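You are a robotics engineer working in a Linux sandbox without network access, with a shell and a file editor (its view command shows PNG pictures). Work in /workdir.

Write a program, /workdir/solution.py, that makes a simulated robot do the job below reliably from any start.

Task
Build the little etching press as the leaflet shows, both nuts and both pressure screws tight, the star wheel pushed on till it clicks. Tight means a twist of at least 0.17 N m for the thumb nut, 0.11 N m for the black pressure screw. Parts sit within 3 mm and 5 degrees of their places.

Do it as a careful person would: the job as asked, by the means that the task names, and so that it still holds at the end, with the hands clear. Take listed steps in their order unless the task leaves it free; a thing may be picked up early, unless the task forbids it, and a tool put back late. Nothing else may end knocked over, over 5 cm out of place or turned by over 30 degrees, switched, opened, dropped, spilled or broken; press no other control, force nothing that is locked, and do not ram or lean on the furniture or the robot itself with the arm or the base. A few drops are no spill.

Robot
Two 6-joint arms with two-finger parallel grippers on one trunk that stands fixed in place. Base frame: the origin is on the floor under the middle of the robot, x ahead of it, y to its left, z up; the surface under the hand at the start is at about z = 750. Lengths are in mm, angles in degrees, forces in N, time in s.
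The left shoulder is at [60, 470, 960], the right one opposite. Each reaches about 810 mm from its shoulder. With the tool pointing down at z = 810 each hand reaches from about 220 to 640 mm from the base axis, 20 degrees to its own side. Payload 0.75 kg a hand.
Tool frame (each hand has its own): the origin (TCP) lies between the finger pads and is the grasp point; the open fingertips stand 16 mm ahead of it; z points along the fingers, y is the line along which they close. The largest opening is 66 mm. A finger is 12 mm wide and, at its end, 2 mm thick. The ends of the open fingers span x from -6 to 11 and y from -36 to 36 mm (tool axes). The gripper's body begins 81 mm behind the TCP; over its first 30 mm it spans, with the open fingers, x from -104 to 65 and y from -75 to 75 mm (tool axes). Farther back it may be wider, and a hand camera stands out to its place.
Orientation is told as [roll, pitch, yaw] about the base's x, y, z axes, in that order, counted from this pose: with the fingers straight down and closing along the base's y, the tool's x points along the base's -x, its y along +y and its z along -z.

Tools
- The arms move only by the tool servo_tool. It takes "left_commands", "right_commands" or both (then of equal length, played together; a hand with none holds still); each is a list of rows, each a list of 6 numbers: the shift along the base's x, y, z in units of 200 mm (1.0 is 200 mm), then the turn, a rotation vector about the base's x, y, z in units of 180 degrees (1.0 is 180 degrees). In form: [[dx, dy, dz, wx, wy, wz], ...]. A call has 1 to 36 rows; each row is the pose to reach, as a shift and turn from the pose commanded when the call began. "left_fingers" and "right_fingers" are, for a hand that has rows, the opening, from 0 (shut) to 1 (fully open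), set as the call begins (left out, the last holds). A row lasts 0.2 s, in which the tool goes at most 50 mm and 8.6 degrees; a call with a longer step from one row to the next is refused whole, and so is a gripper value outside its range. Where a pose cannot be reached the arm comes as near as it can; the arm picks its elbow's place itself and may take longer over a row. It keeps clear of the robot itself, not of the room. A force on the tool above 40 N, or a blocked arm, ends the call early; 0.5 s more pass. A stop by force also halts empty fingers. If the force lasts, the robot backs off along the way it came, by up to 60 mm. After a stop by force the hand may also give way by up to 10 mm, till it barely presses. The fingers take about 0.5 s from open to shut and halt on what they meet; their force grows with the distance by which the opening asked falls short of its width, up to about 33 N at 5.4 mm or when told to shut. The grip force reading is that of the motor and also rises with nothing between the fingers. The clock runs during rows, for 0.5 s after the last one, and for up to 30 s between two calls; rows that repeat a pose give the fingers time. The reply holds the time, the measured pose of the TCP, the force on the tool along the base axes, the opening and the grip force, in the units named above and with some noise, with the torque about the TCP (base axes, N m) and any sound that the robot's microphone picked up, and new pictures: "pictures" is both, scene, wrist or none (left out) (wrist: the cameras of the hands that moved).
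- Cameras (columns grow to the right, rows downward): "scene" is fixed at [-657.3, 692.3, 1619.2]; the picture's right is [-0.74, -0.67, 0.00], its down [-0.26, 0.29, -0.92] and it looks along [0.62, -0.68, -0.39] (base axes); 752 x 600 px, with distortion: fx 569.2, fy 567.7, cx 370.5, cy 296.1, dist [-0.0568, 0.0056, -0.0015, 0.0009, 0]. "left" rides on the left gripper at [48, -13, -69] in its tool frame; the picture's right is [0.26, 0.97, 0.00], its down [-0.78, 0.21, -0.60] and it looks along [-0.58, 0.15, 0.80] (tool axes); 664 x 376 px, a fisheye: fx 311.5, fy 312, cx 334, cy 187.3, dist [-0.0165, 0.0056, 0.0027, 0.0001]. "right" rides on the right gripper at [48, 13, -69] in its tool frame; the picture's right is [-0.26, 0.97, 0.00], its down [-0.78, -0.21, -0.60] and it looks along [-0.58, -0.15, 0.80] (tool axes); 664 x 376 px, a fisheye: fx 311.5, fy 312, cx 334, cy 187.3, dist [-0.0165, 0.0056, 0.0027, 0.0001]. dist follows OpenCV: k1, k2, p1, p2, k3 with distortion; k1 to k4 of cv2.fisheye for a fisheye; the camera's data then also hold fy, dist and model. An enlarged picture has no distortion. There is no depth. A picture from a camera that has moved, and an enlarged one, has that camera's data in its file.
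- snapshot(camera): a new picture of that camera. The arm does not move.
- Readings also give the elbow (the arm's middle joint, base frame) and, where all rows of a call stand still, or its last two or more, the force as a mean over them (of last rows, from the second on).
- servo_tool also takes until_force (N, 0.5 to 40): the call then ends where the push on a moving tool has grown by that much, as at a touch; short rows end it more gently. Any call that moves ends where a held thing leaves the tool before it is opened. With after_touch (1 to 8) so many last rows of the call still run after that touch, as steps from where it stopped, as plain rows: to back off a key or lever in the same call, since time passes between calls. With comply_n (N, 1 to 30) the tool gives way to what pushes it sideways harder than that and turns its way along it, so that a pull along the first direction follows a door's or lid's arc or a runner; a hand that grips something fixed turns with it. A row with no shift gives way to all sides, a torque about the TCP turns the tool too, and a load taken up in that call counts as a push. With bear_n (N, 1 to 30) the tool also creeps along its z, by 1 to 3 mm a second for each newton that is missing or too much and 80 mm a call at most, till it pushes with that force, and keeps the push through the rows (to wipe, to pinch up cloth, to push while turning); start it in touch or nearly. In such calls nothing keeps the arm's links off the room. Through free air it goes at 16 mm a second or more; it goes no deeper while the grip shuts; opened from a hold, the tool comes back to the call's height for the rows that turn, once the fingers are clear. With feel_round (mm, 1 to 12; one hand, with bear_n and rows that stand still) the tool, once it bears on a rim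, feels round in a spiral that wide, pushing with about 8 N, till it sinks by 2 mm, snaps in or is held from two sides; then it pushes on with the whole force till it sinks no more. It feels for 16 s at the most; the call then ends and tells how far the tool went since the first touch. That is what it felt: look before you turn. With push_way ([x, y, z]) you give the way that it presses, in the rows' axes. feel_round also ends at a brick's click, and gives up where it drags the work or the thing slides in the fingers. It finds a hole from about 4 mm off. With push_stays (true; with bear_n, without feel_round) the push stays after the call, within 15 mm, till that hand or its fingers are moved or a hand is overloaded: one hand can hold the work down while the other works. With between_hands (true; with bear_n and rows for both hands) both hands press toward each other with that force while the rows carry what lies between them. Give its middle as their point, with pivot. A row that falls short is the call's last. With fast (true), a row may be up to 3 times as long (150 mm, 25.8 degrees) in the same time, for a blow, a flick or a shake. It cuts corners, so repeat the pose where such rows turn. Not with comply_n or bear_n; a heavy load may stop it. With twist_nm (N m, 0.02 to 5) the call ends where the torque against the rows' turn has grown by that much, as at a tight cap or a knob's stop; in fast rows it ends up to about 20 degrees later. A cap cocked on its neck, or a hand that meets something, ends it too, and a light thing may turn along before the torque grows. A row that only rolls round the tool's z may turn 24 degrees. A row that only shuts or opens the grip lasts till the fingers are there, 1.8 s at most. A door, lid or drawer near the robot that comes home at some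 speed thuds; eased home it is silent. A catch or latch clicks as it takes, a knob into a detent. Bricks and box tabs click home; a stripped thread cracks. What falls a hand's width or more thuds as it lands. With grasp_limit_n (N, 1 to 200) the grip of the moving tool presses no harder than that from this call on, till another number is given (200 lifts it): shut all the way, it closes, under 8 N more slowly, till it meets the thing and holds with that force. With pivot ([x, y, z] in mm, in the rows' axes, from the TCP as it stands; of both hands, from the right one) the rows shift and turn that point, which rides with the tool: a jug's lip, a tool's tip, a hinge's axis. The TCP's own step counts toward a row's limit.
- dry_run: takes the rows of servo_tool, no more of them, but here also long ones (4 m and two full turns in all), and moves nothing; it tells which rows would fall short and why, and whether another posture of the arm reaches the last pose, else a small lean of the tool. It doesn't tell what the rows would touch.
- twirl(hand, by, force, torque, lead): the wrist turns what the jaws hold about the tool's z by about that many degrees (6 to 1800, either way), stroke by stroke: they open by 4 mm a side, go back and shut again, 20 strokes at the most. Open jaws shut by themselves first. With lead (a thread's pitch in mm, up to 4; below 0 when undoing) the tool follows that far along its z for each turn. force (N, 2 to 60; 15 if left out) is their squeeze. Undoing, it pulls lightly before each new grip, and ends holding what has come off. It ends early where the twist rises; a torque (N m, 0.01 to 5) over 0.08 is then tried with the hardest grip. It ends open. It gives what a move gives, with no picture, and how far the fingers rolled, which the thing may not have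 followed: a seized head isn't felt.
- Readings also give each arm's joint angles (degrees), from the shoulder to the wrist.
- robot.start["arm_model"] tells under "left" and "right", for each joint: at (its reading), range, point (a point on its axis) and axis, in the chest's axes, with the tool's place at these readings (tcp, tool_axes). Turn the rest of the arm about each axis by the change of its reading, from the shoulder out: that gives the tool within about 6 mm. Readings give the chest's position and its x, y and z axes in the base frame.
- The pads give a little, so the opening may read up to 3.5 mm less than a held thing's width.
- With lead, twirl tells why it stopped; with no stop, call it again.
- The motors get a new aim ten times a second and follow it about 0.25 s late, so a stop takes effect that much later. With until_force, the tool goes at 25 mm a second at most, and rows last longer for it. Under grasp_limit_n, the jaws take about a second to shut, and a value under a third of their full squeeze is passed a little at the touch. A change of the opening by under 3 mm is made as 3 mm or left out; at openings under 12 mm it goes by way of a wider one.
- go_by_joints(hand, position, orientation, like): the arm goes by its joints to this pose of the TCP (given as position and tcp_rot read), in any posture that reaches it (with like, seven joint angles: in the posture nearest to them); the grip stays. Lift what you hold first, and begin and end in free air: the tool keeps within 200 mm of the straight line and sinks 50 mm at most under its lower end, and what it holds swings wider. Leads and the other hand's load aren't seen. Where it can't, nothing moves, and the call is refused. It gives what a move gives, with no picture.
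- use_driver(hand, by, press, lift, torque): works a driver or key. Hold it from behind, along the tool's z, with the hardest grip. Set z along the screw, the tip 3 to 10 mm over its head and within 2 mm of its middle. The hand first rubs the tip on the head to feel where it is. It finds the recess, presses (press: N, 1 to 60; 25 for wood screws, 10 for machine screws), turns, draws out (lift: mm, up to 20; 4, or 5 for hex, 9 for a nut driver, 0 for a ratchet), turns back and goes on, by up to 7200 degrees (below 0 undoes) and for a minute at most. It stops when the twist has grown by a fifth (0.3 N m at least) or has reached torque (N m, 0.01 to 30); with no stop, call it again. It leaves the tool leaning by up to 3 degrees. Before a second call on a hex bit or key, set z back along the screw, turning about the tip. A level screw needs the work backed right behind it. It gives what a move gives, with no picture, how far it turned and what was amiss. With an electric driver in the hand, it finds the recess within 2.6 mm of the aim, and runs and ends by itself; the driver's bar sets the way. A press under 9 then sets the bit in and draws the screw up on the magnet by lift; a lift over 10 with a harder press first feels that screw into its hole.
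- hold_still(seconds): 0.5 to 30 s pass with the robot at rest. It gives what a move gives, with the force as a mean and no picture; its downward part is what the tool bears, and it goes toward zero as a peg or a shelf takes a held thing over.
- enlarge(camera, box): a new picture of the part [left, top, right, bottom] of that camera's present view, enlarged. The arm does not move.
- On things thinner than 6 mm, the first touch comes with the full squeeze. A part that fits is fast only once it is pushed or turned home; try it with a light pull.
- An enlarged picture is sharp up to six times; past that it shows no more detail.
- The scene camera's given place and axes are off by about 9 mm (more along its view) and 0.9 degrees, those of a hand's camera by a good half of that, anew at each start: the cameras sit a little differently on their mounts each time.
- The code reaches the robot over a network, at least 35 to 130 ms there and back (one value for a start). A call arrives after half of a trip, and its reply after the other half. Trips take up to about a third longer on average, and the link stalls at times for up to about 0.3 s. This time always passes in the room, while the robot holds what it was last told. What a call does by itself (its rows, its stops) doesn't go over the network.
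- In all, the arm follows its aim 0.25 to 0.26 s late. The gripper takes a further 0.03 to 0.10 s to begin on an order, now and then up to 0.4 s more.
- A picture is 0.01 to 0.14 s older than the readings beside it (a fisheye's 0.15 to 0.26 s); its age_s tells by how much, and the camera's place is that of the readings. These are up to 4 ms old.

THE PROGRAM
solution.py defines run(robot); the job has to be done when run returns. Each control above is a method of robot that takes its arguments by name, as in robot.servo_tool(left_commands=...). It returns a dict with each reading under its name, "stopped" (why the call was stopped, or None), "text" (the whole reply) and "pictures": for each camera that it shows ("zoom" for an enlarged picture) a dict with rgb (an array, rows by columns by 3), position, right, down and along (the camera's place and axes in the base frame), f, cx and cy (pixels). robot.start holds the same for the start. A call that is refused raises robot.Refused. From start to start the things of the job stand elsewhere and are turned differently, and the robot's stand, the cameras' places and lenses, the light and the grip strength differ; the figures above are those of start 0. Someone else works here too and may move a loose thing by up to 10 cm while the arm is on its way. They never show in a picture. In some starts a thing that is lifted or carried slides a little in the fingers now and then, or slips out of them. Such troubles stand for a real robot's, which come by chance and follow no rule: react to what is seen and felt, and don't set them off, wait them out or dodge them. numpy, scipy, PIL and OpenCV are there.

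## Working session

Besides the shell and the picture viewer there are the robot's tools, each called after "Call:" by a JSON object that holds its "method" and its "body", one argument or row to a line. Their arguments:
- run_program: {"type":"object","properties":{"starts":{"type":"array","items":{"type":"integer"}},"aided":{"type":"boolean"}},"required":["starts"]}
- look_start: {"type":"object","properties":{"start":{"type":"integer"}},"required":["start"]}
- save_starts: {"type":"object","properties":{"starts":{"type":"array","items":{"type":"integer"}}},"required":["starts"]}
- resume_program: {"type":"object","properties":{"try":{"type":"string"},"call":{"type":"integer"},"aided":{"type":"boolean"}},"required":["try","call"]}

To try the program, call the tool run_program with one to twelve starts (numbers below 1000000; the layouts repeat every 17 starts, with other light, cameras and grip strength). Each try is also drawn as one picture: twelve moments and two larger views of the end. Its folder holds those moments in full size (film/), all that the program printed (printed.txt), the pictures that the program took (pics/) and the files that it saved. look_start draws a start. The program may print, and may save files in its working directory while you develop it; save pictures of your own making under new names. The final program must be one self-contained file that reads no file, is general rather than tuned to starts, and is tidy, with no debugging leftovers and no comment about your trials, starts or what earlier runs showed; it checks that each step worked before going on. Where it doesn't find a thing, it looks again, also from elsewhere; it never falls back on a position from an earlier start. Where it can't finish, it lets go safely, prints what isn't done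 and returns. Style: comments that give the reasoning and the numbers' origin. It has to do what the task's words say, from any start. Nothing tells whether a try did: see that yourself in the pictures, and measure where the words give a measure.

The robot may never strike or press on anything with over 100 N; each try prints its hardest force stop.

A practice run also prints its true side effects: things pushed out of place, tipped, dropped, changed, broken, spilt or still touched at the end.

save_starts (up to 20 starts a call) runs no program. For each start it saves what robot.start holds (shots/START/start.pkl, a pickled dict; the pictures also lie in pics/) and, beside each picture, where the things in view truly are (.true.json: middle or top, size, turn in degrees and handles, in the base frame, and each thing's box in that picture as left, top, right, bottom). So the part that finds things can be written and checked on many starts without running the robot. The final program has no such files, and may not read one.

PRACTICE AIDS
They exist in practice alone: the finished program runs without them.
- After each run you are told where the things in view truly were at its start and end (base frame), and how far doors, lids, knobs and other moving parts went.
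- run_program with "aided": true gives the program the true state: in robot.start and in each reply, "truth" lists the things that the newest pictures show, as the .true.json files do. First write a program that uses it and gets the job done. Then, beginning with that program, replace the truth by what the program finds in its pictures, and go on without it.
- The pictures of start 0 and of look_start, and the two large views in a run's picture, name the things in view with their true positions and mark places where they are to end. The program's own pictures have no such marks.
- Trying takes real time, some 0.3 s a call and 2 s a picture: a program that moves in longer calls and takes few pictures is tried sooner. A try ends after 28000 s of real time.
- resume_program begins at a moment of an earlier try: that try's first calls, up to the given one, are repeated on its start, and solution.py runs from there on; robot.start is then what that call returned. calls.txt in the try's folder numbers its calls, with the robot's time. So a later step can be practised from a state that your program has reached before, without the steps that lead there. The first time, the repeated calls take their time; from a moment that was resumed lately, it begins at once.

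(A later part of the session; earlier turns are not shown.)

```bash
cd /workdir; wc -l src/*; cat src/90_job.py
```

```text
    11 src/05_dev.py
   183 src/10_geometry.py
   196 src/20_pictures.py
   211 src/30_models.py
   263 src/40_arm.py
   233 src/50_site.py
   240 src/60_search.py
   131 src/70_plan.py
   293 src/80_handling.py
   114 src/85_threads.py
    99 src/87_star.py
   176 src/90_job.py
  2150 total


# ---------------------------------------------------------------------------------------------
# The job, in the leaflet's order. Heights follow from the models: the slots' floor is at 12 and
# their mouth at 105, the V of a block holds a bearing 16 over its foot, and so on upward.
# ---------------------------------------------------------------------------------------------
def seat(x, y, z, entry, R=SAME, slide=0, **details):
    """Where the hand cannot follow a part to the bottom of its slot, the part may slide the last
    `slide` mm by itself; the less the better. In the slot's very mouth it may also be a little askew,
    which lends the arm a centimetre of reach."""
    home = pose((x, y, z)) @ R
    choices = [(h, 0, 0) for h in np.linspace(slide, 0, int(slide / 2) + 1)]
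    if slide > max(entry - 10, 10):
        choices += grid(np.arange(slide, slide - 7, -2), [-3, 0, 3], [-1.2, 0, 1.2])
    h, roll, yaw = np.array(choices, float).T
    poses = pose(np.outer(h, Z) + (x, y, z)) @ turn(X, roll) @ turn(Z, yaw) @ R
    return Places(poses, entry - h, h / 8 + abs(roll) / 4 + abs(yaw), home=home, **details)


BED_HEIGHT = 42.4


def built_in(bench, kind):
    return next(p for p in bench.parts if p.kind is kind and p.seated)


def off_centre(bench, part, height):
    """How far the bed or felt is off the frame's middle, in mm and degrees; its height is given."""
    return misfit(part.kind, pose((0, 0, height - part.T[2, 3])) @ part.T, bench.frame @ pose(height * Z))


def roll_home(bench, bed):
    """Takes the bed near one end, where the posts leave room for the fingers, and moves it to the middle."""
    home = bench.frame @ pose(BED_HEIGHT * Z) @ turn(Z, 180 * (bed.T[0, 0] < 0))
    grips = pinches(grid([0], [-80, -70, -60, 60, 70, 80], [4.5]), X, FROM_ABOVE, 1.5)
    site, ends = bench.site(bed), Places([bed.T, home], entry=0)
    costs = np.array([rate(bench, arm, site, SAME[None], ends, grips, np.full(len(grips), 58))[0].sum(0)
                      for arm in bench.arms])
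    if not np.isfinite(costs.min()):
        raise Trouble('no hand has room to take the bed')
    i, j = np.unravel_index(costs.argmin(), costs.shape)
    arm, before = bench.arms[i], bed.T
    bench.trying = arm, bed.T @ grips[j]
    grasp(bench, arm, bed, grips[j], 58)
    try:
        level = pose((0, 0, bed.T[2, 3] - BED_HEIGHT)) @ home
        for _ in range(2 * (length((level - bed.T)[:3, 3]) > 8)):
            here = arm.tool() @ bed.grip
            bring(arm, here @ step(.7 * as_step(inv(here) @ level)), 0, Z, .5)
        inspect(bench, arm)
        settle(arm, level)
    finally:
        bed.T = arm.tool() @ bed.grip
        for felt in [p for p in bench.parts if p.kind is FELT and p.seated]:
            felt.T = bed.T @ inv(before) @ felt.T
        let_go(arm, 58)
    return arm


def centre_bed(bench, within, arm=None):
    """The bed rolls freely and has 4 mm of room to each side. This looks whether it is within so many mm
    and degrees of the middle, and rolls it there if not."""
    bed = built_in(bench, BED)
    for _ in range(5):
        try:
            if arm is None:
                arm = bench.nearest_arm(bed.middle())
                view(bench, arm, bed)
            bench.track_frame(arm)
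            if find_again(bench, arm, bed):
                note('  bed', *off_centre(bench, bed, BED_HEIGHT))  # DEV
                if np.less(off_centre(bench, bed, BED_HEIGHT), within).all():
                    return
                arm = roll_home(bench, bed)
        except Trouble as trouble:
            note('TROUBLE', trouble)  # DEV
            recover(bench)


def lay_bed(bench):
    """There is no room for fingers at the middle of a centred bed, so it is put down off centre."""
    bed = install(bench, BED, [seat(0, y, BED_HEIGHT, 84, within=(9, 4)) for y in (-58, -46, 46, 58)])
    centre_bed(bench, (1.1, 1.5), min(bench.arms, key=lambda arm: length(arm.tool()[:3, 3] - bed.middle())))
    if off_centre(bench, bed, BED_HEIGHT)[0] > 5:
        raise Trouble('the bed cannot be rolled to the middle')


def lay_felt(bench):
    """Nothing guides the felt, and laying it may nudge the bed; so both are looked at, and put right."""
    felt = None
    for tries in range(4):
        felt = install(bench, FELT, [seat(0, 0, BED_HEIGHT + 9.5, 75, slide=4, within=(7, 8))], part=felt)
        arm = min(bench.arms, key=lambda arm: length(arm.tool()[:3, 3] - felt.middle()))
        centre_bed(bench, (1.5, 2), arm)
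        arm = min(bench.arms, key=lambda arm: length(arm.tool()[:3, 3] - felt.middle()))
        find_again(bench, arm, felt)
        note('  felt', *off_centre(bench, felt, BED_HEIGHT + 8))  # DEV
        if tries == 3 or np.less(off_centre(bench, felt, BED_HEIGHT + 8), (1.6 + .3 * tries, 3)).all():
            return
        felt.seated = False


def fit_star(bench):
    if not install(bench, STAR, [seat(-49.3, 0, 70.2, 20, turn(Y, -90), way=-X)], finish=push_on).clicked:
        raise Trouble('the star wheel is on its shaft, but has not been heard to click')


def check_bed(bench):
    centre_bed(bench, (2, 3))
    bed, felt = built_in(bench, BED), built_in(bench, FELT)
    find_again(bench, min(bench.arms, key=lambda arm: length(arm.tool()[:3, 3] - felt.middle())), felt)
    note('  END', off_centre(bench, bed, BED_HEIGHT), off_centre(bench, felt, BED_HEIGHT + 8))  # DEV
    for part in (bed, felt):
        if not np.less(off_centre(bench, part, BED_HEIGHT), (3, 5)).all():
            raise Trouble(f'the {part.kind.name} is off the middle')


# Of each pair the far one comes first, as the near one would be in the hand's way. A guide roller that
# lies out of reach may change hands on the other's notches... 
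STEPS = [('far short block', install, SHORT, [seat(CHEEK, 0, 12, 93, slide=89)]),
         ('near short block', install, SHORT, [seat(-CHEEK, 0, 12, 93, slide=89)]),
         ('lower roller', install, LOWER, [seat(0, 0, 28, 87, ON_SIDE, 40)]),
         ('right guide roller', install, GUIDE, [seat(0, -NOTCH, 35, 13, ON_SIDE, 2)], [pose((0, NOTCH, 35)) @ ON_SIDE]),
         ('left guide roller', install, GUIDE, [seat(0, NOTCH, 35, 13, ON_SIDE, 2)]),
         ('bed', lay_bed),
         ('felt', lay_felt),
         ('long-shafted roller', install, UPPER, [seat(0, 0, 70.4, 44.6, ON_SIDE, 10)]),
         ('far tall block', install, TALL, [seat(CHEEK, 0, 74.7, 30.6, slide=22)]),
         ('near tall block', install, TALL, [seat(-CHEEK, 0, 74.7, 30.6, slide=22)]),
         ('crosshead', install, CROSSHEAD, [seat(0, 0, 105, 21, slide=2)]),
         ('far thumb nut', fasten, NUT, seat(CHEEK, -STUD, 119.5, 6.5), 113, .17),
         ('near thumb nut', fasten, NUT, seat(-CHEEK, STUD, 119.5, 6.5), 113, .17),
         ('look at the bed', centre_bed, (1.6, 2.5)),
         ('far pressure screw', fasten, SCREW, seat(CHEEK, 0, 108, 5, within=(6, 12)), 101.8, .11),
         ('near pressure screw', fasten, SCREW, seat(-CHEEK, 0, 108, 5, within=(6, 12)), 101.8, .11),
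         ('star wheel', fit_star),
         ('last look at bed and felt', check_bed)]


def set_down(bench, arm):
    """Puts what the hand still holds on a free spot of the board."""
    plan = Plan(bench, arm.held, [Places(SAME, home=SAME)])
    plan.seats = []
    plan.add_stops()
    put(bench, arm, *line_up(bench, arm, plan))


def clear_off(bench):
    """Leaves the hands empty and away from the press."""
    for arm in bench.arms:
        for _ in range(3):
            try:
                if arm.held:
                    set_down(bench, arm)
                park(arm, bench.site())
                break
            except Trouble:
                recover(bench)


def run(robot):
    bench, steps = Bench(robot), list(STEPS)
    import sys; sys.path.insert(0, '/workdir/dev'); import devaid; bench = Bench(devaid.Proxy(robot))  # DEV
    try:
        bench.get_bearings()
        bench.survey()
        note('SAVED', 0, devaid.save(bench, 's0'), [(p.kind.name, p.middle().astype(int).tolist(), round(float(p.fit.score), 2)) for p in bench.parts])  # DEV
        while steps:
            _, action, *details = steps[0]
            action(bench, *details)
            steps.pop(0)
            note('SAVED', _, len(STEPS) - len(steps), devaid.save(bench, 's%d' % (len(STEPS) - len(steps))), 't', bench.arms[0].reply['t'], bench.arms[1].reply['t'], 'MB', devaid.memory())  # DEV
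        print('The press is built.')
    except Trouble as trouble:
        print(f'Stopped, as {trouble}. Not done:', ', '.join(step[0] for step in steps))
    clear_off(bench)
```

```bash
cd /workdir; cat src/80_handling.py
```

```text
# ---------------------------------------------------------------------------------------------
# Taking and putting.
# ---------------------------------------------------------------------------------------------
def misfit(kind, T, goal):
    """How far the part at T is from the goal, in mm and degrees, whichever way round it lies."""
    turned = length(as_step(inv(goal @ kind.alike) @ T)[:, 3:]).min()
    if kind.round:
        turned = angle((goal @ kind.alike)[:, :3, 2], T[:3, 2]).min()
    return length(at(T, kind.shape.middle) - at(goal, kind.shape.middle)), turned


def locate(bench, arm, part, doubt):
    """Looks at a lying part from where the hand is, and corrects its pose. False if it is not there."""
    kind = part.kind
    picture = arm.look(kind.shape, part.T)
    blockers = bench.blockers(part, picture.camera[:3, 3])
    fits = [Fit(kind.shape, part.T, [picture], doubt * np.array([1, 1, 1, 1, 1, 1.5]), span, blockers) for span in (1, doubt)]
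    if max(fit.score for fit in fits) < .62 and doubt > 2:
        again = bench.match(kind, part.middle(), picture, 15)
        fits += [again.fit] if again else []
    fit = max(fits, key=lambda fit: fit.score)
    note('  locate', kind.name, [round(float(f.score), 2) for f in fits], fit.weakest, fit.count, 'moved', as_step(inv(part.T) @ fit.T), 'at', at(fit.T, kind.shape.middle), truth(arm, kind, fit.T))  # DEV
    keep(picture, kind.shape, fit.T, 'locate', blockers)  # DEV
    if fit.score < kind.sure - .08 or fit.count < 30:
        return False
    part.T, part.fit = fit.T, fit
    return True


def unhidden(bench, part, eye):
    """The share of the part's edges that nothing hides from the eye."""
    P = at(part.T, part.kind.shape.sketch(at(inv(part.T), eye))[0])
    hidden = [shape.hides(at(inv(T), P), at(inv(T), eye)) for shape, T in bench.blockers(part, eye)]
    return 1 - np.any([np.zeros(len(P)), *hidden], 0).mean()


def view(bench, arm, part, tried=()):
    """Takes the hand to where it sees much of the part, away from the places already tried."""
    site = bench.site()
    q = views(bench.use(arm), site, part.middle(), np.array([110, 190]) + part.kind.shape.radius, 25)[:80]
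    costs = [3 * any(length(eye - other) < 70 for other in tried) - 15 * unhidden(bench, part, eye)
             for eye in arm.camera(q)[:, :3, 3]]
    return travel_to_best(arm, site, q, np.array(costs))


def find_again(bench, arm, part):
    """Locates a part from where the hand is, or else from two places that show more of it."""
    tried = []
    while not locate(bench, arm, part, 4 if tried else 2):
        tried.append(arm.camera()[:3, 3])
        if len(tried) > 2 or not view(bench, arm, part, tried):
            return False
    return True


def inspect(bench, arm):
    """Finds how the part sits in the hand. The pads centre it and square it; it may slide or swing between them."""
    part, shape = arm.held, arm.held.kind.shape
    if arm.width < part.width - 6:
        raise Trouble(f'the {part.kind.name} has left the hand')
    picture = arm.look(shape, arm.tool() @ part.grip)
    tool = arm.tool(picture.q)
    part.T = tool @ part.grip
    blockers, fits = bench.blockers(part, picture.camera[:3, 3]), []
    for slips in ([(0, 0, 0)], grid([-4, 0, 4], [-4, 0, 4], [-24, -12, 0, 12, 24])):
        for x, z, swing in slips:
            T = tool @ pose((x, 0, z + 10)) @ turn(Y, swing) @ pose(-10 * Z) @ part.grip
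            fits += [Fit(shape, T, [picture], [3, 1, 3, 2.5, 7, 2.5], span, blockers, axes=tool) for span in (.7, 2.5)]
        fit = max(fits, key=lambda fit: fit.score)
        if fit.score > part.kind.sure + .05:
            break
    note('  inspect', part.kind.name, len(fits), fit.score, fit.count, 'slid', as_step(inv(tool) @ fit.T @ inv(part.grip)), 'w', arm.width, 'at', at(fit.T, shape.middle), truth(arm, part.kind, fit.T))  # DEV
    keep(picture, shape, fit.T, 'inspect', blockers)  # DEV
    if fit.score < .4:
        raise Trouble(f'the {part.kind.name} cannot be made out in the hand')
    part.T, part.grip = fit.T, inv(tool) @ fit.T


def let_go(arm, width):
    """Opens a little and draws the hand back along its own axis."""
    arm.set_fingers(min(width + SPARE, OPEN))
    if arm.held:
        arm.held.grip = None
    arm.held, arm.bias = None, arm.bias * .5
    arm.glide(arm.tool() @ pose(-BACK * Z), rest=4, learn=0)


def shut_at(arm, T, width):
    """Brings the fingertips to within 2 mm of their place, if three tries do, and shuts them on a thing."""
    for _ in range(3):
        arm.glide(T, 4)
        note('  at', as_step(inv(T) @ arm.tool()))  # DEV
        if length(at(arm.tool(), FINGERTIP) - at(T, FINGERTIP)) < 2:
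            break
    arm.set_fingers(0)
    arm.opening = width
    note('  shut', arm.width, width, arm.reply[arm.name + '_grasp_force'], as_step(inv(T) @ arm.tool()))  # DEV
    if not -5 < arm.width - width < 2.5:
        let_go(arm, max(width, arm.width))
        raise Trouble('the fingers have not shut squarely on the part')


def grasp(bench, arm, part, grip, width):
    """Comes to the part along the tool's axis, looking twice on the way, and shuts the fingers on it."""
    kind, site, planned = part.kind, bench.site(), part.T
    bench.use(arm).set_fingers(min(width + SPARE, OPEN), grasp_limit_n=kind.squeeze)

    def short_of(back):
        return part.T @ grip @ pose(-back * Z)

    for back in (2 * BACK, BACK):
        line = arm.joints(np.array([short_of(b) for b in (BACK, back)]))
        if reachable(line).all() and np.ptp(line, axis=0).max() < 70 and site.clears(arm, line, False).all() \
                and travel(arm, site, line[-1]):
            break
    else:
        raise Trouble(f'there is no way to the {kind.name}')
    for back, doubt in ((20, 4), (7, 1.5)):
        if not locate(bench, arm, part, doubt):
            bench.lose(part)
            raise Trouble(f'the {kind.name} is not where it was')
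        if length(as_step(inv(planned @ grip) @ part.T @ grip)) > 14:
            raise Trouble(f'the {kind.name} lies otherwise than was planned for')
        arm.glide(short_of(back), 8, rest=4)
        note('  near', back, as_step(inv(short_of(back)) @ arm.tool()))  # DEV
    shut_at(arm, short_of(0), width)
    if part.untouched and kind.raised:
        bench.stands.append((kind.stand, part.T))
    part.grip, part.width, part.untouched, arm.held = inv(arm.tool()) @ part.T, width, False, part


def take(bench, arm, part, grip, width):
    grasp(bench, arm, part, grip, width)
    for rise in (min(part.entry + 14, 30), part.entry - 16):     # the first is too short to lift the frame with it
        if rise > 0:
            lifted = pose(rise * Z) @ arm.tool()
            arm.glide(lifted, rest=4)
            if (lifted - arm.tool())[2, 3] > 16:
                arm.glide(arm.tool(), learn=0)
                let_go(arm, width)
                raise Trouble(f'the {part.kind.name} is stuck')
    inspect(bench, arm)


def line_up(bench, arm, plan):
    """Brings the held part before its place. Gives the places, the part's goal and its entry there."""
    part = arm.held
    for _ in range(4):
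        places, i, tool = plan.putting(arm)
        bench.trying = arm, tool
        goal = tool @ part.grip
        if not travel(arm, plan.site, arm.joints(pose(places.out[i]) @ tool)):
            raise Trouble(f'there is no way to bring the {part.kind.name}')
        inspect(bench, arm)
        if places.home is not None:
            before = bench.frame
            if not bench.track_frame(arm):
                continue
            places, goal = places.on(bench.frame @ inv(before)), bench.frame @ inv(before) @ goal
        if length(as_step(inv(tool) @ goal @ inv(part.grip))) < 4:
            return places, goal, length(places.out[i]) - 14
    raise Trouble(f'the {part.kind.name} keeps sliding in the fingers')


def gap(arm, goal, way):
    """How far the held part still has to go along the way."""
    middle = arm.held.kind.shape.middle
    return (at(arm.tool() @ arm.held.grip, middle) - at(goal, middle)) @ way


def feel_round(arm, goal, out, way):
    """With the part resting on a rim, aims it `out` mm from its goal and winds it round that line, by
    up to 2.5 mm and 1.2 degrees. The soft joints make the push a few newtons."""
    phase = np.linspace(0, 1, 32)
    size, u = np.minimum(1, np.minimum(1.5 * phase, 8 * (1 - phase))), unit(np.cross(way, Y))
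    shifts = 2.5 * size[:, None] * at(turn(way, 1080 * phase), u)
    places = pose(goal[:3, 3] + out * way + shifts) @ turn(way, 1.2 * size * np.sin(47 * phase)) @ pose(R=goal[:3, :3])
    arm.trace(places @ inv(arm.held.grip), learn=0)


def bring(arm, goal, out, way, learn=0., **options):
    """Moves the held part to `out` mm from its goal."""
    arm.glide(pose(out * way) @ goal @ inv(arm.held.grip), 5, learn=learn, **options)
    note('    in', out, at(arm.tool() @ arm.held.grip, arm.held.kind.shape.middle) - at(goal, arm.held.kind.shape.middle) - out * way, as_step(arm.tool() @ arm.held.grip @ inv(goal))[3:], np.array(arm.reply[arm.name + '_wrist_force']))  # DEV


def come_near(arm, goal, entry, way):
    """The joints' play leaves each move a little off, so the part nears the mouth in short moves that
    take out what the last one missed."""
    for out in (9, 6, 3.5):
        bring(arm, goal, entry + out, way, .5)


def settle(arm, goal):
    """For a part that nothing guides: each move misses by about 0.8 mm, so it moves till one does not."""
    for _ in range(7):
        miss = as_step(inv(goal) @ arm.tool() @ arm.held.grip)
        if length(miss[:2]) < .7 and abs(miss[5]) < .8:
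            break
        bring(arm, goal, 0, Z, .5)


def insert(arm, goal, entry, way, leeway):
    """Moves the held part along the way, to within leeway of its goal."""
    come_near(arm, goal, entry, way)
    for out in [*np.arange(entry - 7, 4, -22), .3]:
        bring(arm, goal, out, way, .3 * (1 < out < entry - 20))
        for lead in (1, 3):
            if gap(arm, goal, way) > out + min(leeway, 2.5):
                bring(arm, goal, out - lead, way)
        for _ in range(2):
            if gap(arm, goal, way) > out + leeway:
                feel_round(arm, goal, gap(arm, goal, way) - 6, way)
                note('    felt round', gap(arm, goal, way))  # DEV
                bring(arm, goal, out - 1, way)
        if gap(arm, goal, way) > out + leeway:
            raise Trouble(f'the {arm.held.kind.name} does not go in')


def put(bench, arm, places, goal, entry):
    """Puts the held part down there. True if that is its seat and it is seen to sit there."""
    part = arm.held
    leeway = 7 if places.home is None else min(4, entry - 2)
    try:
        insert(arm, goal, entry, places.way, leeway)
        inspect(bench, arm)
        if gap(arm, goal, places.way) > leeway + 1.5:
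            raise Trouble(f'the {part.kind.name} has slid in the fingers instead of going in')
        if part.kind is FELT:
            settle(arm, goal)
    except Trouble:
        bring(arm, goal, entry + 14, places.way, rest=4)
        raise
    let_go(arm, part.width)
    part.T, part.entry = goal, entry
    if places.home is not None:
        alike, home = places.home @ part.kind.alike, inv(bench.frame) @ places.home
        part.T, part.seated = alike[length(as_step(inv(alike) @ goal)[:, 3:]).argmin()], True
        part.entry += goal[2, 3] - part.T[2, 3]
        bench.track_frame(arm)
    if not find_again(bench, arm, part):
        part.seated = False
        bench.lose(part)
        raise Trouble(f'the {part.kind.name} is not where it was put')
    if part.seated:
        note('  seated', *misfit(part.kind, part.T, bench.frame @ home))  # DEV
        part.seated = np.less(misfit(part.kind, part.T, bench.frame @ home), places.within).all()
    return part.seated


def recover(bench):
    """After trouble: notes what has left a hand."""
    for arm in bench.arms:
        if arm.held:
            arm.call('hold_still', seconds=.5)
            if arm.width < arm.held.width - 6:
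                arm.held.T = arm.tool() @ arm.held.grip
                bench.lose(arm.held)
                arm.held = None
                arm.set_fingers(20)
    if bench.trying:
        bench.failures.append(bench.trying)
    bench.trying = None


def install(bench, kind, seats, shelves=(), finish=put, part=None):
    """Gets a part of that kind into one of the seats, by as many moves and tries as it takes. Once it
    has begun with a part it keeps to that one, which may be in the seat's way."""
    for _ in range(14):
        if _ > 8: break  # DEV
        try:
            arm = next((arm for arm in bench.arms if arm.held), None)
            parts = [arm.held] if arm else [part] if part in bench.parts and not part.untouched else bench.loose(kind)
            plans = [Plan(bench, part, seats, shelves) for part in parts]
            plan, part = plans[0], parts[0]
            if not arm:
                (cost, arm, grip, width), plan = min(((p.taking(), p) for p in plans), key=lambda pair: pair[0][0])
                part = plan.part
                if not np.isfinite(cost):
                    bench.lose(part)
                    raise Trouble(f'no grip gets the {kind.name} to its seat')
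                bench.trying = arm, part.T @ grip
                note('take', arm.name, kind.name, 'lean', angle((part.T @ grip)[:3, 2], -Z), 't', arm.reply['t'])  # DEV
                take(bench, arm, part, grip, width)
            places, goal, entry = line_up(bench, arm, plan)
            if (put if places.home is None else finish)(bench, arm, places, goal, entry):
                return part
        except Trouble as trouble:
            note('TROUBLE', trouble)  # DEV
            recover(bench)
    raise Trouble(f'the {kind.name} is not in place')
```

```bash
cd /workdir; cat src/70_plan.py src/85_threads.py src/87_star.py
```

```text
# ---------------------------------------------------------------------------------------------
# Choosing arm and grip. Where no single grip serves both to take a part and to seat it, the part
# is put down on the way, turned over or nearer to the other arm, and taken anew.
# ---------------------------------------------------------------------------------------------
BACK = 30.      # the open hand comes and goes along its own axis from this far
SPARE = 10.     # and opens this much wider than the part
LEG = 5.        # the cost of one more putting down and taking up, in the units of strain()


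class Places:
    """Poses at which a part may be taken or let go, with a cost for each. It comes and goes along
    `way`, and is free of everything `entry` mm out. For a seat, `home` is where it is to end, `within`
    so many mm and degrees."""

    def __init__(self, poses, entry=12., costs=0., way=Z, home=None, within=(2.6, 4)):
        self.poses, self.way, self.home, self.within = np.reshape(poses, (-1, 4, 4)), way, home, within
        self.out = np.outer(np.broadcast_to(entry, len(self.poses)) + 14, way)
        self.costs = np.broadcast_to(costs, len(self.poses))

    def on(self, T):
        """These seats, with the frame at T."""
        return Places(T @ self.poses, length(self.out) - 14, self.costs, T[:3, :3] @ self.way, T @ self.home, self.within)


def rate(bench, arm, site, alike, places, grips, widths):
    """By place and grip (a tool pose in the part's axes): the cost, and the tool's pose."""
    tools = places.poses[:, None, None] @ alike @ grips[:, None]
    lean, tilt = angle(tools[..., :3, 2], -Z), abs(angle(tools[..., :3, 1], Z) - 90)
    cost = (lean / 60) ** 2 + (tilt / (25 if places.home is None else 45)) ** 2 + places.costs[:, None, None]
    cost += np.maximum(0, -tools[..., 2, 0]) ** 2       # a camera under the hand sees little of the place
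    index = np.argwhere((lean < 88) & (tilt < 58))
    i, j, k = index.T
    T, sums = tools[i, j, k], cost[i, j, k]
    q = arm.joints(T)
    sums += strain(q)
    for out, back in ((1, 0), (.5, 0), (0, BACK)):
        ok = np.isfinite(sums)
        other = arm.joints(pose(out * places.out[i[ok]]) @ T[ok] @ pose(-back * Z))
        sums[ok] += np.where(abs(other - q[ok]).max(-1) < 70, .3 * strain(other), np.inf)
    for width in np.unique(widths):
        for back, spare in ((0, SPARE), (0, 0), (8, SPARE), (18, SPARE), (BACK, SPARE)):
            ok = np.isfinite(sums) & (widths[j] == width)
            room = site.room(arm, T[ok] @ pose(-back * Z), min(width + spare, OPEN))
            sums[ok] += np.where(room > 0, .3 * (room < 1.5), np.inf)
    for culprit, failed in bench.failures:
        if culprit is arm:
            apart = length(T[:, :3, 3] - failed[:3, 3]) / 40 + length(T[:, :3, :3] - failed[:3, :3]).sum(-1)
            sums += 2.5 * np.exp(-apart ** 2)
    cost[:] = np.inf
    cost[i, j, k] = sums
    i, j = np.indices(cost.shape[:2])
    return cost.min(2), tools[i, j, cost.argmin(2)]


def free_poses(site, kind):
    """Poses in which the part could be put down on the board, at its roomiest spots."""
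    gap = cv2.distanceTransform((site.heights == BOARD_TOP).astype(np.uint8), cv2.DIST_L2, 3)
    spots = np.array(grid(range(BOARD[0], BOARD[1], 8), range(BOARD[2], BOARD[3], 8), [BOARD_TOP]))
    room = np.minimum(gap[tuple((spots[:, :2] - site.CORNER).astype(int).T)], 60) - length(spots) / 100
    poses = []
    while room.max() > 22 and len(poses) < 16:
        spot = spots[room.argmax()]
        poses.append(pose(spot) @ kind.lying(30, steady=True))
        room[length(spots - spot) < 75] = 0
    poses = np.vstack(poses)
    P = at(poses, kind.shape.P[::4]) * [1, 1, 0]
    return poses[((site.over(P, 8) == -BOARD_TOP) & (ground(P) == BOARD_TOP)).all(1)]


class Plan:
    """The cheapest way for a part to one of the seats, with at most two stops."""

    def __init__(self, bench, part, seats, shelves=()):
        self.bench, self.part, self.site = bench, part, bench.site(part)
        self.seats, self.shelves, self.stops = seats, shelves, None
        self.finish = np.vstack([self.table(seat.on(bench.frame)) for seat in seats]).min(0)

    def table(self, places):
        """The costs by place, arm and grip."""
        kind = self.part.kind
        return np.stack([rate(self.bench, arm, self.site, kind.alike, places, kind.grips, kind.widths)[0] + kind.risks
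                         for arm in self.bench.arms], 1)

    def add_stops(self):
        """Works out what the rest of the way costs from each stop, and by each arm and grip."""
        kind = self.part.kind
        poses = free_poses(self.site, kind)
        rolls = kind.round * (abs(poses[:, 2, 2]) < .5) * (5 if kind.raised else 1.5)
        poses, rolls = np.array([*poses, *self.shelves]), np.r_[rolls, [0] * len(self.shelves)]
        tables = np.vstack([self.table(Places(some)) for some in np.array_split(poses, len(poses) // 40 + 1)])
        self.onward = self.finish
        for _ in range(2):
            rest = LEG + rolls + (tables + self.onward).min((1, 2))
            self.onward = np.minimum(self.finish, (tables + rest[:, None, None]).min(0))
        self.stops = Places(poses, costs=np.minimum(rest, 99))      # a useless stop still frees the hand

    def taking(self):
        """The cost, the arm to take the part with, the tool's pose in the part's axes, the width there."""
        kind, here = self.part.kind, Places(self.part.T, self.part.entry)
        first = self.table(here)[0]
        costs = first + self.finish
        if not costs.min() < first.min() + self.finish.min() + LEG:
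            self.add_stops()
            costs = first + self.onward
        note('plan', kind.name, self.part.middle(), 'take', first.min(1), 'finish', self.finish.min(1), 'direct', (first + self.finish).min(1), 'best', costs.min(1))  # DEV
        i, j = np.unravel_index(costs.argmin(), costs.shape)
        arm = self.bench.arms[i]
        tool = rate(self.bench, arm, self.site, kind.alike, here, kind.grips[[j]], kind.widths[[j]])[1][0, 0]
        return costs.min(), arm, inv(self.part.T) @ tool, kind.widths[j]

    def putting(self, arm):
        """Where to put the part, as it really sits in the hand: the places, which of them, the tool's pose."""
        part = self.part

        def best(places):
            costs, tools = rate(self.bench, arm, self.site, part.kind.alike, places, inv(part.grip)[None], np.r_[part.width])
            return costs.min(), places, costs.argmin(), tools[costs.argmin(), 0]

        self.site = self.bench.site(part)
        options = [best(seat.on(self.bench.frame)) for seat in self.seats]
        if self.stops is None and min(option[0] for option in options) > self.finish.min() + 2 * LEG:
            self.add_stops()
        if self.stops is not None:
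            options.append(best(self.stops))
        cost, places, i, tool = min(options, key=lambda option: option[0])
        note('put', [round(float(o[0]), 1) for o in options], places.home is not None, places.poses[i][:3, 3], 'lean', angle(tool[:3, 2], -Z))  # DEV
        if not np.isfinite(cost):
            raise Trouble(f'there is no place for the {part.kind.name} as it is held')
        return places, i, tool


# ---------------------------------------------------------------------------------------------
# Nuts and screws. The arms seldom reach far enough to stand upright over them, so the hand leans
# and swings round the thread's axis, in strokes as long as its joints allow.
# ---------------------------------------------------------------------------------------------
def longest_stroke(bench, part, shuffle):
    """The arm, and the tool poses of its clockwise stroke in the part's axes, 4 degrees apart. After a
    failure, `shuffle` lets another of the good ones win."""
    site, width, options = bench.site(part), part.kind.widths[0], []
    for arm in bench.arms:
        for grip in pinches([part.kind.rim * Z], Y, np.arange(0, 68, 7.5), 6):
            stroke = turn(Z, -np.arange(0, 720, 4)) @ grip
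            tools = part.T @ stroke
            q = arm.joints(tools)
            ok = (strain(q) < 1) & np.r_[True, abs(np.diff(q, axis=0)).max(1) < 12]
            for back, spare in ((0, 0), (0, 14), (BACK, 14)):
                ok[ok] = site.room(arm, tools[ok] @ pose(-back * Z), width + spare) > 0
            ends = np.flatnonzero(~np.r_[False, ok, False])
            k = np.diff(ends).argmax()
            merit = np.diff(ends)[k] * (1 + .3 * min(grip[2, 0], 0)) - angle(grip[:3, 2], -Z) / 15
            if np.diff(ends)[k] > 6:
                options.append((merit * (1 + .3 * np.sin(shuffle * len(options))), arm, stroke[ends[k]:ends[k + 1] - 1]))
    note('strokes', [4 * len(o[2]) for o in options])  # DEV
    if not options:
        raise Trouble(f'no hand has room to turn the {part.kind.name}')
    return max(options, key=lambda option: option[0])[1:]


def twist(arm, tools, limit):
    """Turns through these poses, a row each. True if the twist rose by limit N m on the way."""
    try:
        arm.trace(tools, rest=0, learn=0, twist_nm=limit)
        return False
    except Trouble as trouble:
        if 'torque' not in str(trouble):
            raise
        return True


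def upright(part):
    """Stands the part's estimate straight. Its head is seen best; but as long as the thread has not
    taken, it may lean, and then only its foot is on the axis."""
    point = part.kind.rim * Z * (angle(part.T[:3, 2], Z) < 4)
    part.T = pose(at(part.T, point) - point)
    return part.T


def swing_back(arm, part, stroke):
    """Opens the fingers and takes them back to the beginning of the stroke."""
    arm.set_fingers(part.kind.widths[0] + 14)
    tools = part.T @ stroke
    i = length(tools[:, :3, :3] - arm.tool()[:3, :3]).sum(1).argmin()
    arm.trace(tools[[*range(i - 1, 0, -2), 0]], rest=4)


def screw_down(bench, arm, stroke, part, depth, tight):
    """Runs the part down to about that height, in quick strokes that stop when the twist rises. Two slow
    strokes then tighten it to 0.3 N m, about where the pads slip, and a third has to feel a fifth more
    than `tight`. Returns with the fingers open round it."""
    width, limits = part.kind.widths[0], []
    grasp(bench, arm, part, stroke[0], width)
    arm.held = part.grip = None
    turned, mark = 0, part.T[2, 3]
    for n in range(150):
        pressed, limit = pose(-2 * Z) @ upright(part), limits.pop(0) if limits else None
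        a0 = arm.tool()  # DEV
        if limit:
            stopped = twist(arm, pressed @ turn(Z, -np.arange(1, 23)) @ stroke[0], limit)
        else:
            stopped = twist(arm, pressed @ stroke[2::2], .12)
        note('STR', n, limit, stopped, 'went', int(length(as_step(inv(a0) @ arm.tool())[3:])), 'z', part.T[2, 3], 'off', at(arm.tool(), FINGERTIP - 6 * Z) - at(part.T, part.kind.rim * Z), 'Tz', arm.reply[arm.name + '_wrist_torque'][2], arm.width)  # DEV
        swing_back(arm, part, stroke)
        if not locate(bench, arm, part, 2) or n % 6 == 5 and not (bench.track_frame(arm) and locate(bench, arm, part, 2)):
            raise Trouble(f'the {part.kind.name} cannot be made out')
        height, turned = upright(part)[2, 3], turned + 4 * len(stroke)
        if stopped and height < depth + 1.5:
            if limit and not limits:
                return
            limits = limits if limit else [.3, .3, 1.2 * tight]
        if height < mark - .8:
            turned, mark = 0, height
        if turned > 1000 + 30 * len(stroke) and not limits:     # near three turns, and no progress
            raise Trouble(f'the {part.kind.name} does not go down its thread')
        shut_at(arm, part.T @ stroke[0], width)
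    raise Trouble(f'the {part.kind.name} does not get tight')


def fasten(bench, kind, start, depth, tight):
    """Sets a nut or screw on its thread at `start` and screws it down."""
    bushes = [p.T @ pose(5.1 * Z) for p in bench.parts if p.kind is BUSH and kind is SCREW]
    part = None
    for tries in range(6):
        if part is None or not part.seated:
            part = install(bench, kind, [start], bushes, part=part)
        upright(part)
        arm, stroke = longest_stroke(bench, part, tries)
        note('STROKE', arm.name, 4 * len(stroke), 'lean', angle(stroke[0][:3, 2], -Z), 't', arm.reply['t'])  # DEV
        try:
            screw_down(bench, arm, stroke, part, depth, tight)
            let_go(arm, kind.widths[0])
            bench.track_frame(arm)
            return
        except Trouble as trouble:
            note('TROUBLE', trouble)  # DEV
            if length(at(arm.tool(), FINGERTIP) - part.middle()) < 40:
                let_go(arm, kind.widths[0] + 4)
            bench.track_frame(arm, insist=True)
            if not find_again(bench, arm, part):
                part.seated = False
                bench.lose(part)
            elif tries % 2 and part.T[2, 3] > start.home[2, 3] - .5:     # the thread has not taken: set it on anew
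                part.seated = False
    raise Trouble(f'the {kind.name} is not tight')


# ---------------------------------------------------------------------------------------------
# The star wheel. It slides onto its shaft freely, up to a detent 2 mm short of home. Any sideways
# force jams it, and the arm cannot push much over 17 N straight ahead; so it is rocked over the
# detent under a straight push, as one walks a tight knob onto its spindle.
# ---------------------------------------------------------------------------------------------
def hold_down(bench, arm, site):
    """Presses the frame onto the board, with the shut fingers on the crosshead, if there is room."""
    x, y, spin, lean, roll = np.random.default_rng(0).uniform([-14, -18, -180, 0, -180], [10, 18, 180, 62, 180], (6000, 5)).T
    tools = bench.frame @ pose(np.c_[x, y, 113 + 0 * x]) @ turn(Z, spin) @ turn(Y, lean) @ turn(Z, roll) @ DOWN @ pose(-FINGERTIP)
    costs = (lean / 40) ** 2 + abs(tools[:, 2, 1])
    arm.set_fingers(0, grasp_limit_n=10)
    for up in (6, 30):
        costs += strain(arm.joints(pose(up * Z) @ tools))
        ok = np.isfinite(costs)
        costs[ok] += np.where(site.room(arm, pose(up * Z) @ tools[ok], 14) > 0, 0, np.inf)
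    note('hold', np.isfinite(costs).sum(), costs.min(), lean[costs.argmin()])  # DEV
    for i in np.argsort(costs)[:8]:
        if np.isfinite(costs[i]) and travel(arm, site, arm.joints(pose(30 * Z) @ tools[i])):
            arm.glide(pose(8 * Z) @ tools[i])
            for force in (0, 6, 14, 22):
                arm.glide(tools[i], 3, learn=0, push=-force * Z)
            return True
    return False


def firmest(arm, way, most):
    """The greatest straight push up to `most` N: the arm counts as blocked when it is 80 mm off its aim."""
    here = arm.shoulder @ forward(arm.q)
    return next(f for f in range(most, 0, -1) if length((arm.aims(arm.q[None], -f * way)[0][0] - here)[:3, 3]) < 71 - most / 10)


def rock(arm, goal, way, force, degrees):
    """Pushes the star wheel and swings its hub twice round a cone about the middle of its bore."""
    out, phase = gap(arm, goal, way) - 1, np.linspace(0, 1, 30)
    for share in (.5, 1):
        bring(arm, goal, out, way, rest=1, push=-share * force * way)
    tilts = degrees * np.minimum(1, 6 * np.minimum(phase, 1 - phase))[:, None] * at(turn(Z, 720 * phase), X)
    hubs = pose(out * way) @ goal @ pose(8 * Z) @ step(np.c_[0 * tilts, tilts]) @ pose(-8 * Z)
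    arm.trace(hubs @ inv(arm.held.grip), learn=0, push=-force * way)
    note('    rocked', force, degrees, gap(arm, goal, way), arm.heard, arm.width, np.array(arm.reply[arm.name + '_wrist_force']))  # DEV
    bring(arm, goal, gap(arm, goal, way), way)


def slide_on(arm, goal, entry, way):
    """Slides the hub onto the shaft in steps of 3 mm; where it catches, it feels round and then rocks."""
    come_near(arm, goal, entry, way)
    bring(arm, goal, entry - 4, way)
    halts = 0
    while gap(arm, goal, way) > 2.5:
        out = gap(arm, goal, way)
        bring(arm, goal, out - 3, way, push=-(1 + halts / 2) * way)
        if gap(arm, goal, way) > out - .7:
            halts += 1
            if out < 5:
                return
            if halts > 7:
                raise Trouble('the star wheel does not go onto its shaft')
            if halts in (2, 4):
                feel_round(arm, goal, out - 6, way)
            elif halts > 4:
                rock(arm, goal, way, 5, 2)


def push_on(bench, arm, places, goal, entry):
    """Pushes the star wheel on till it clicks. Past 16 N the frame would slide or tip, so for a harder
    push the other hand holds it down."""
    part, way = arm.held, places.way
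    other = bench.arms[arm is bench.arms[0]]
    try:
        slide_on(arm, goal, entry, way)
        inspect(bench, arm)
        if gap(arm, goal, way) > 6:
            raise Trouble('the star wheel has slid in the fingers instead of going on')
    except Trouble:
        bring(arm, goal, entry + 14, way, rest=4)
        raise
    arm.heard, holding = '', False
    for n, degrees in enumerate((2.5, 2.5, 4, 2.5, 4, 4, 6, 6, 8, 8)):
        try:
            if n == 3:
                holding = hold_down(bench, other, bench.site(also=[(HAND, arm.tool()), (STAR.shape, part.T)]))
            rock(arm, goal, way, firmest(arm, way, 28 if holding else 16), degrees)
            inspect(bench, arm)
        except Trouble as trouble:
            note('TROUBLE', trouble)  # DEV
            bring(arm, goal, gap(arm, goal, way), way)
        part.clicked = 'snap' in arm.heard or 'click' in arm.heard
        if part.clicked:
            break
    part.T, part.seated = arm.tool() @ part.grip, True
    if holding:
        other.glide(other.tool(), learn=0)
        other.glide(pose(30 * Z) @ other.tool(), learn=0)
        park(other, bench.site(also=[(HAND, arm.tool())]))
    let_go(arm, part.width)
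    locate(bench, arm, part, 2)
    return True
```

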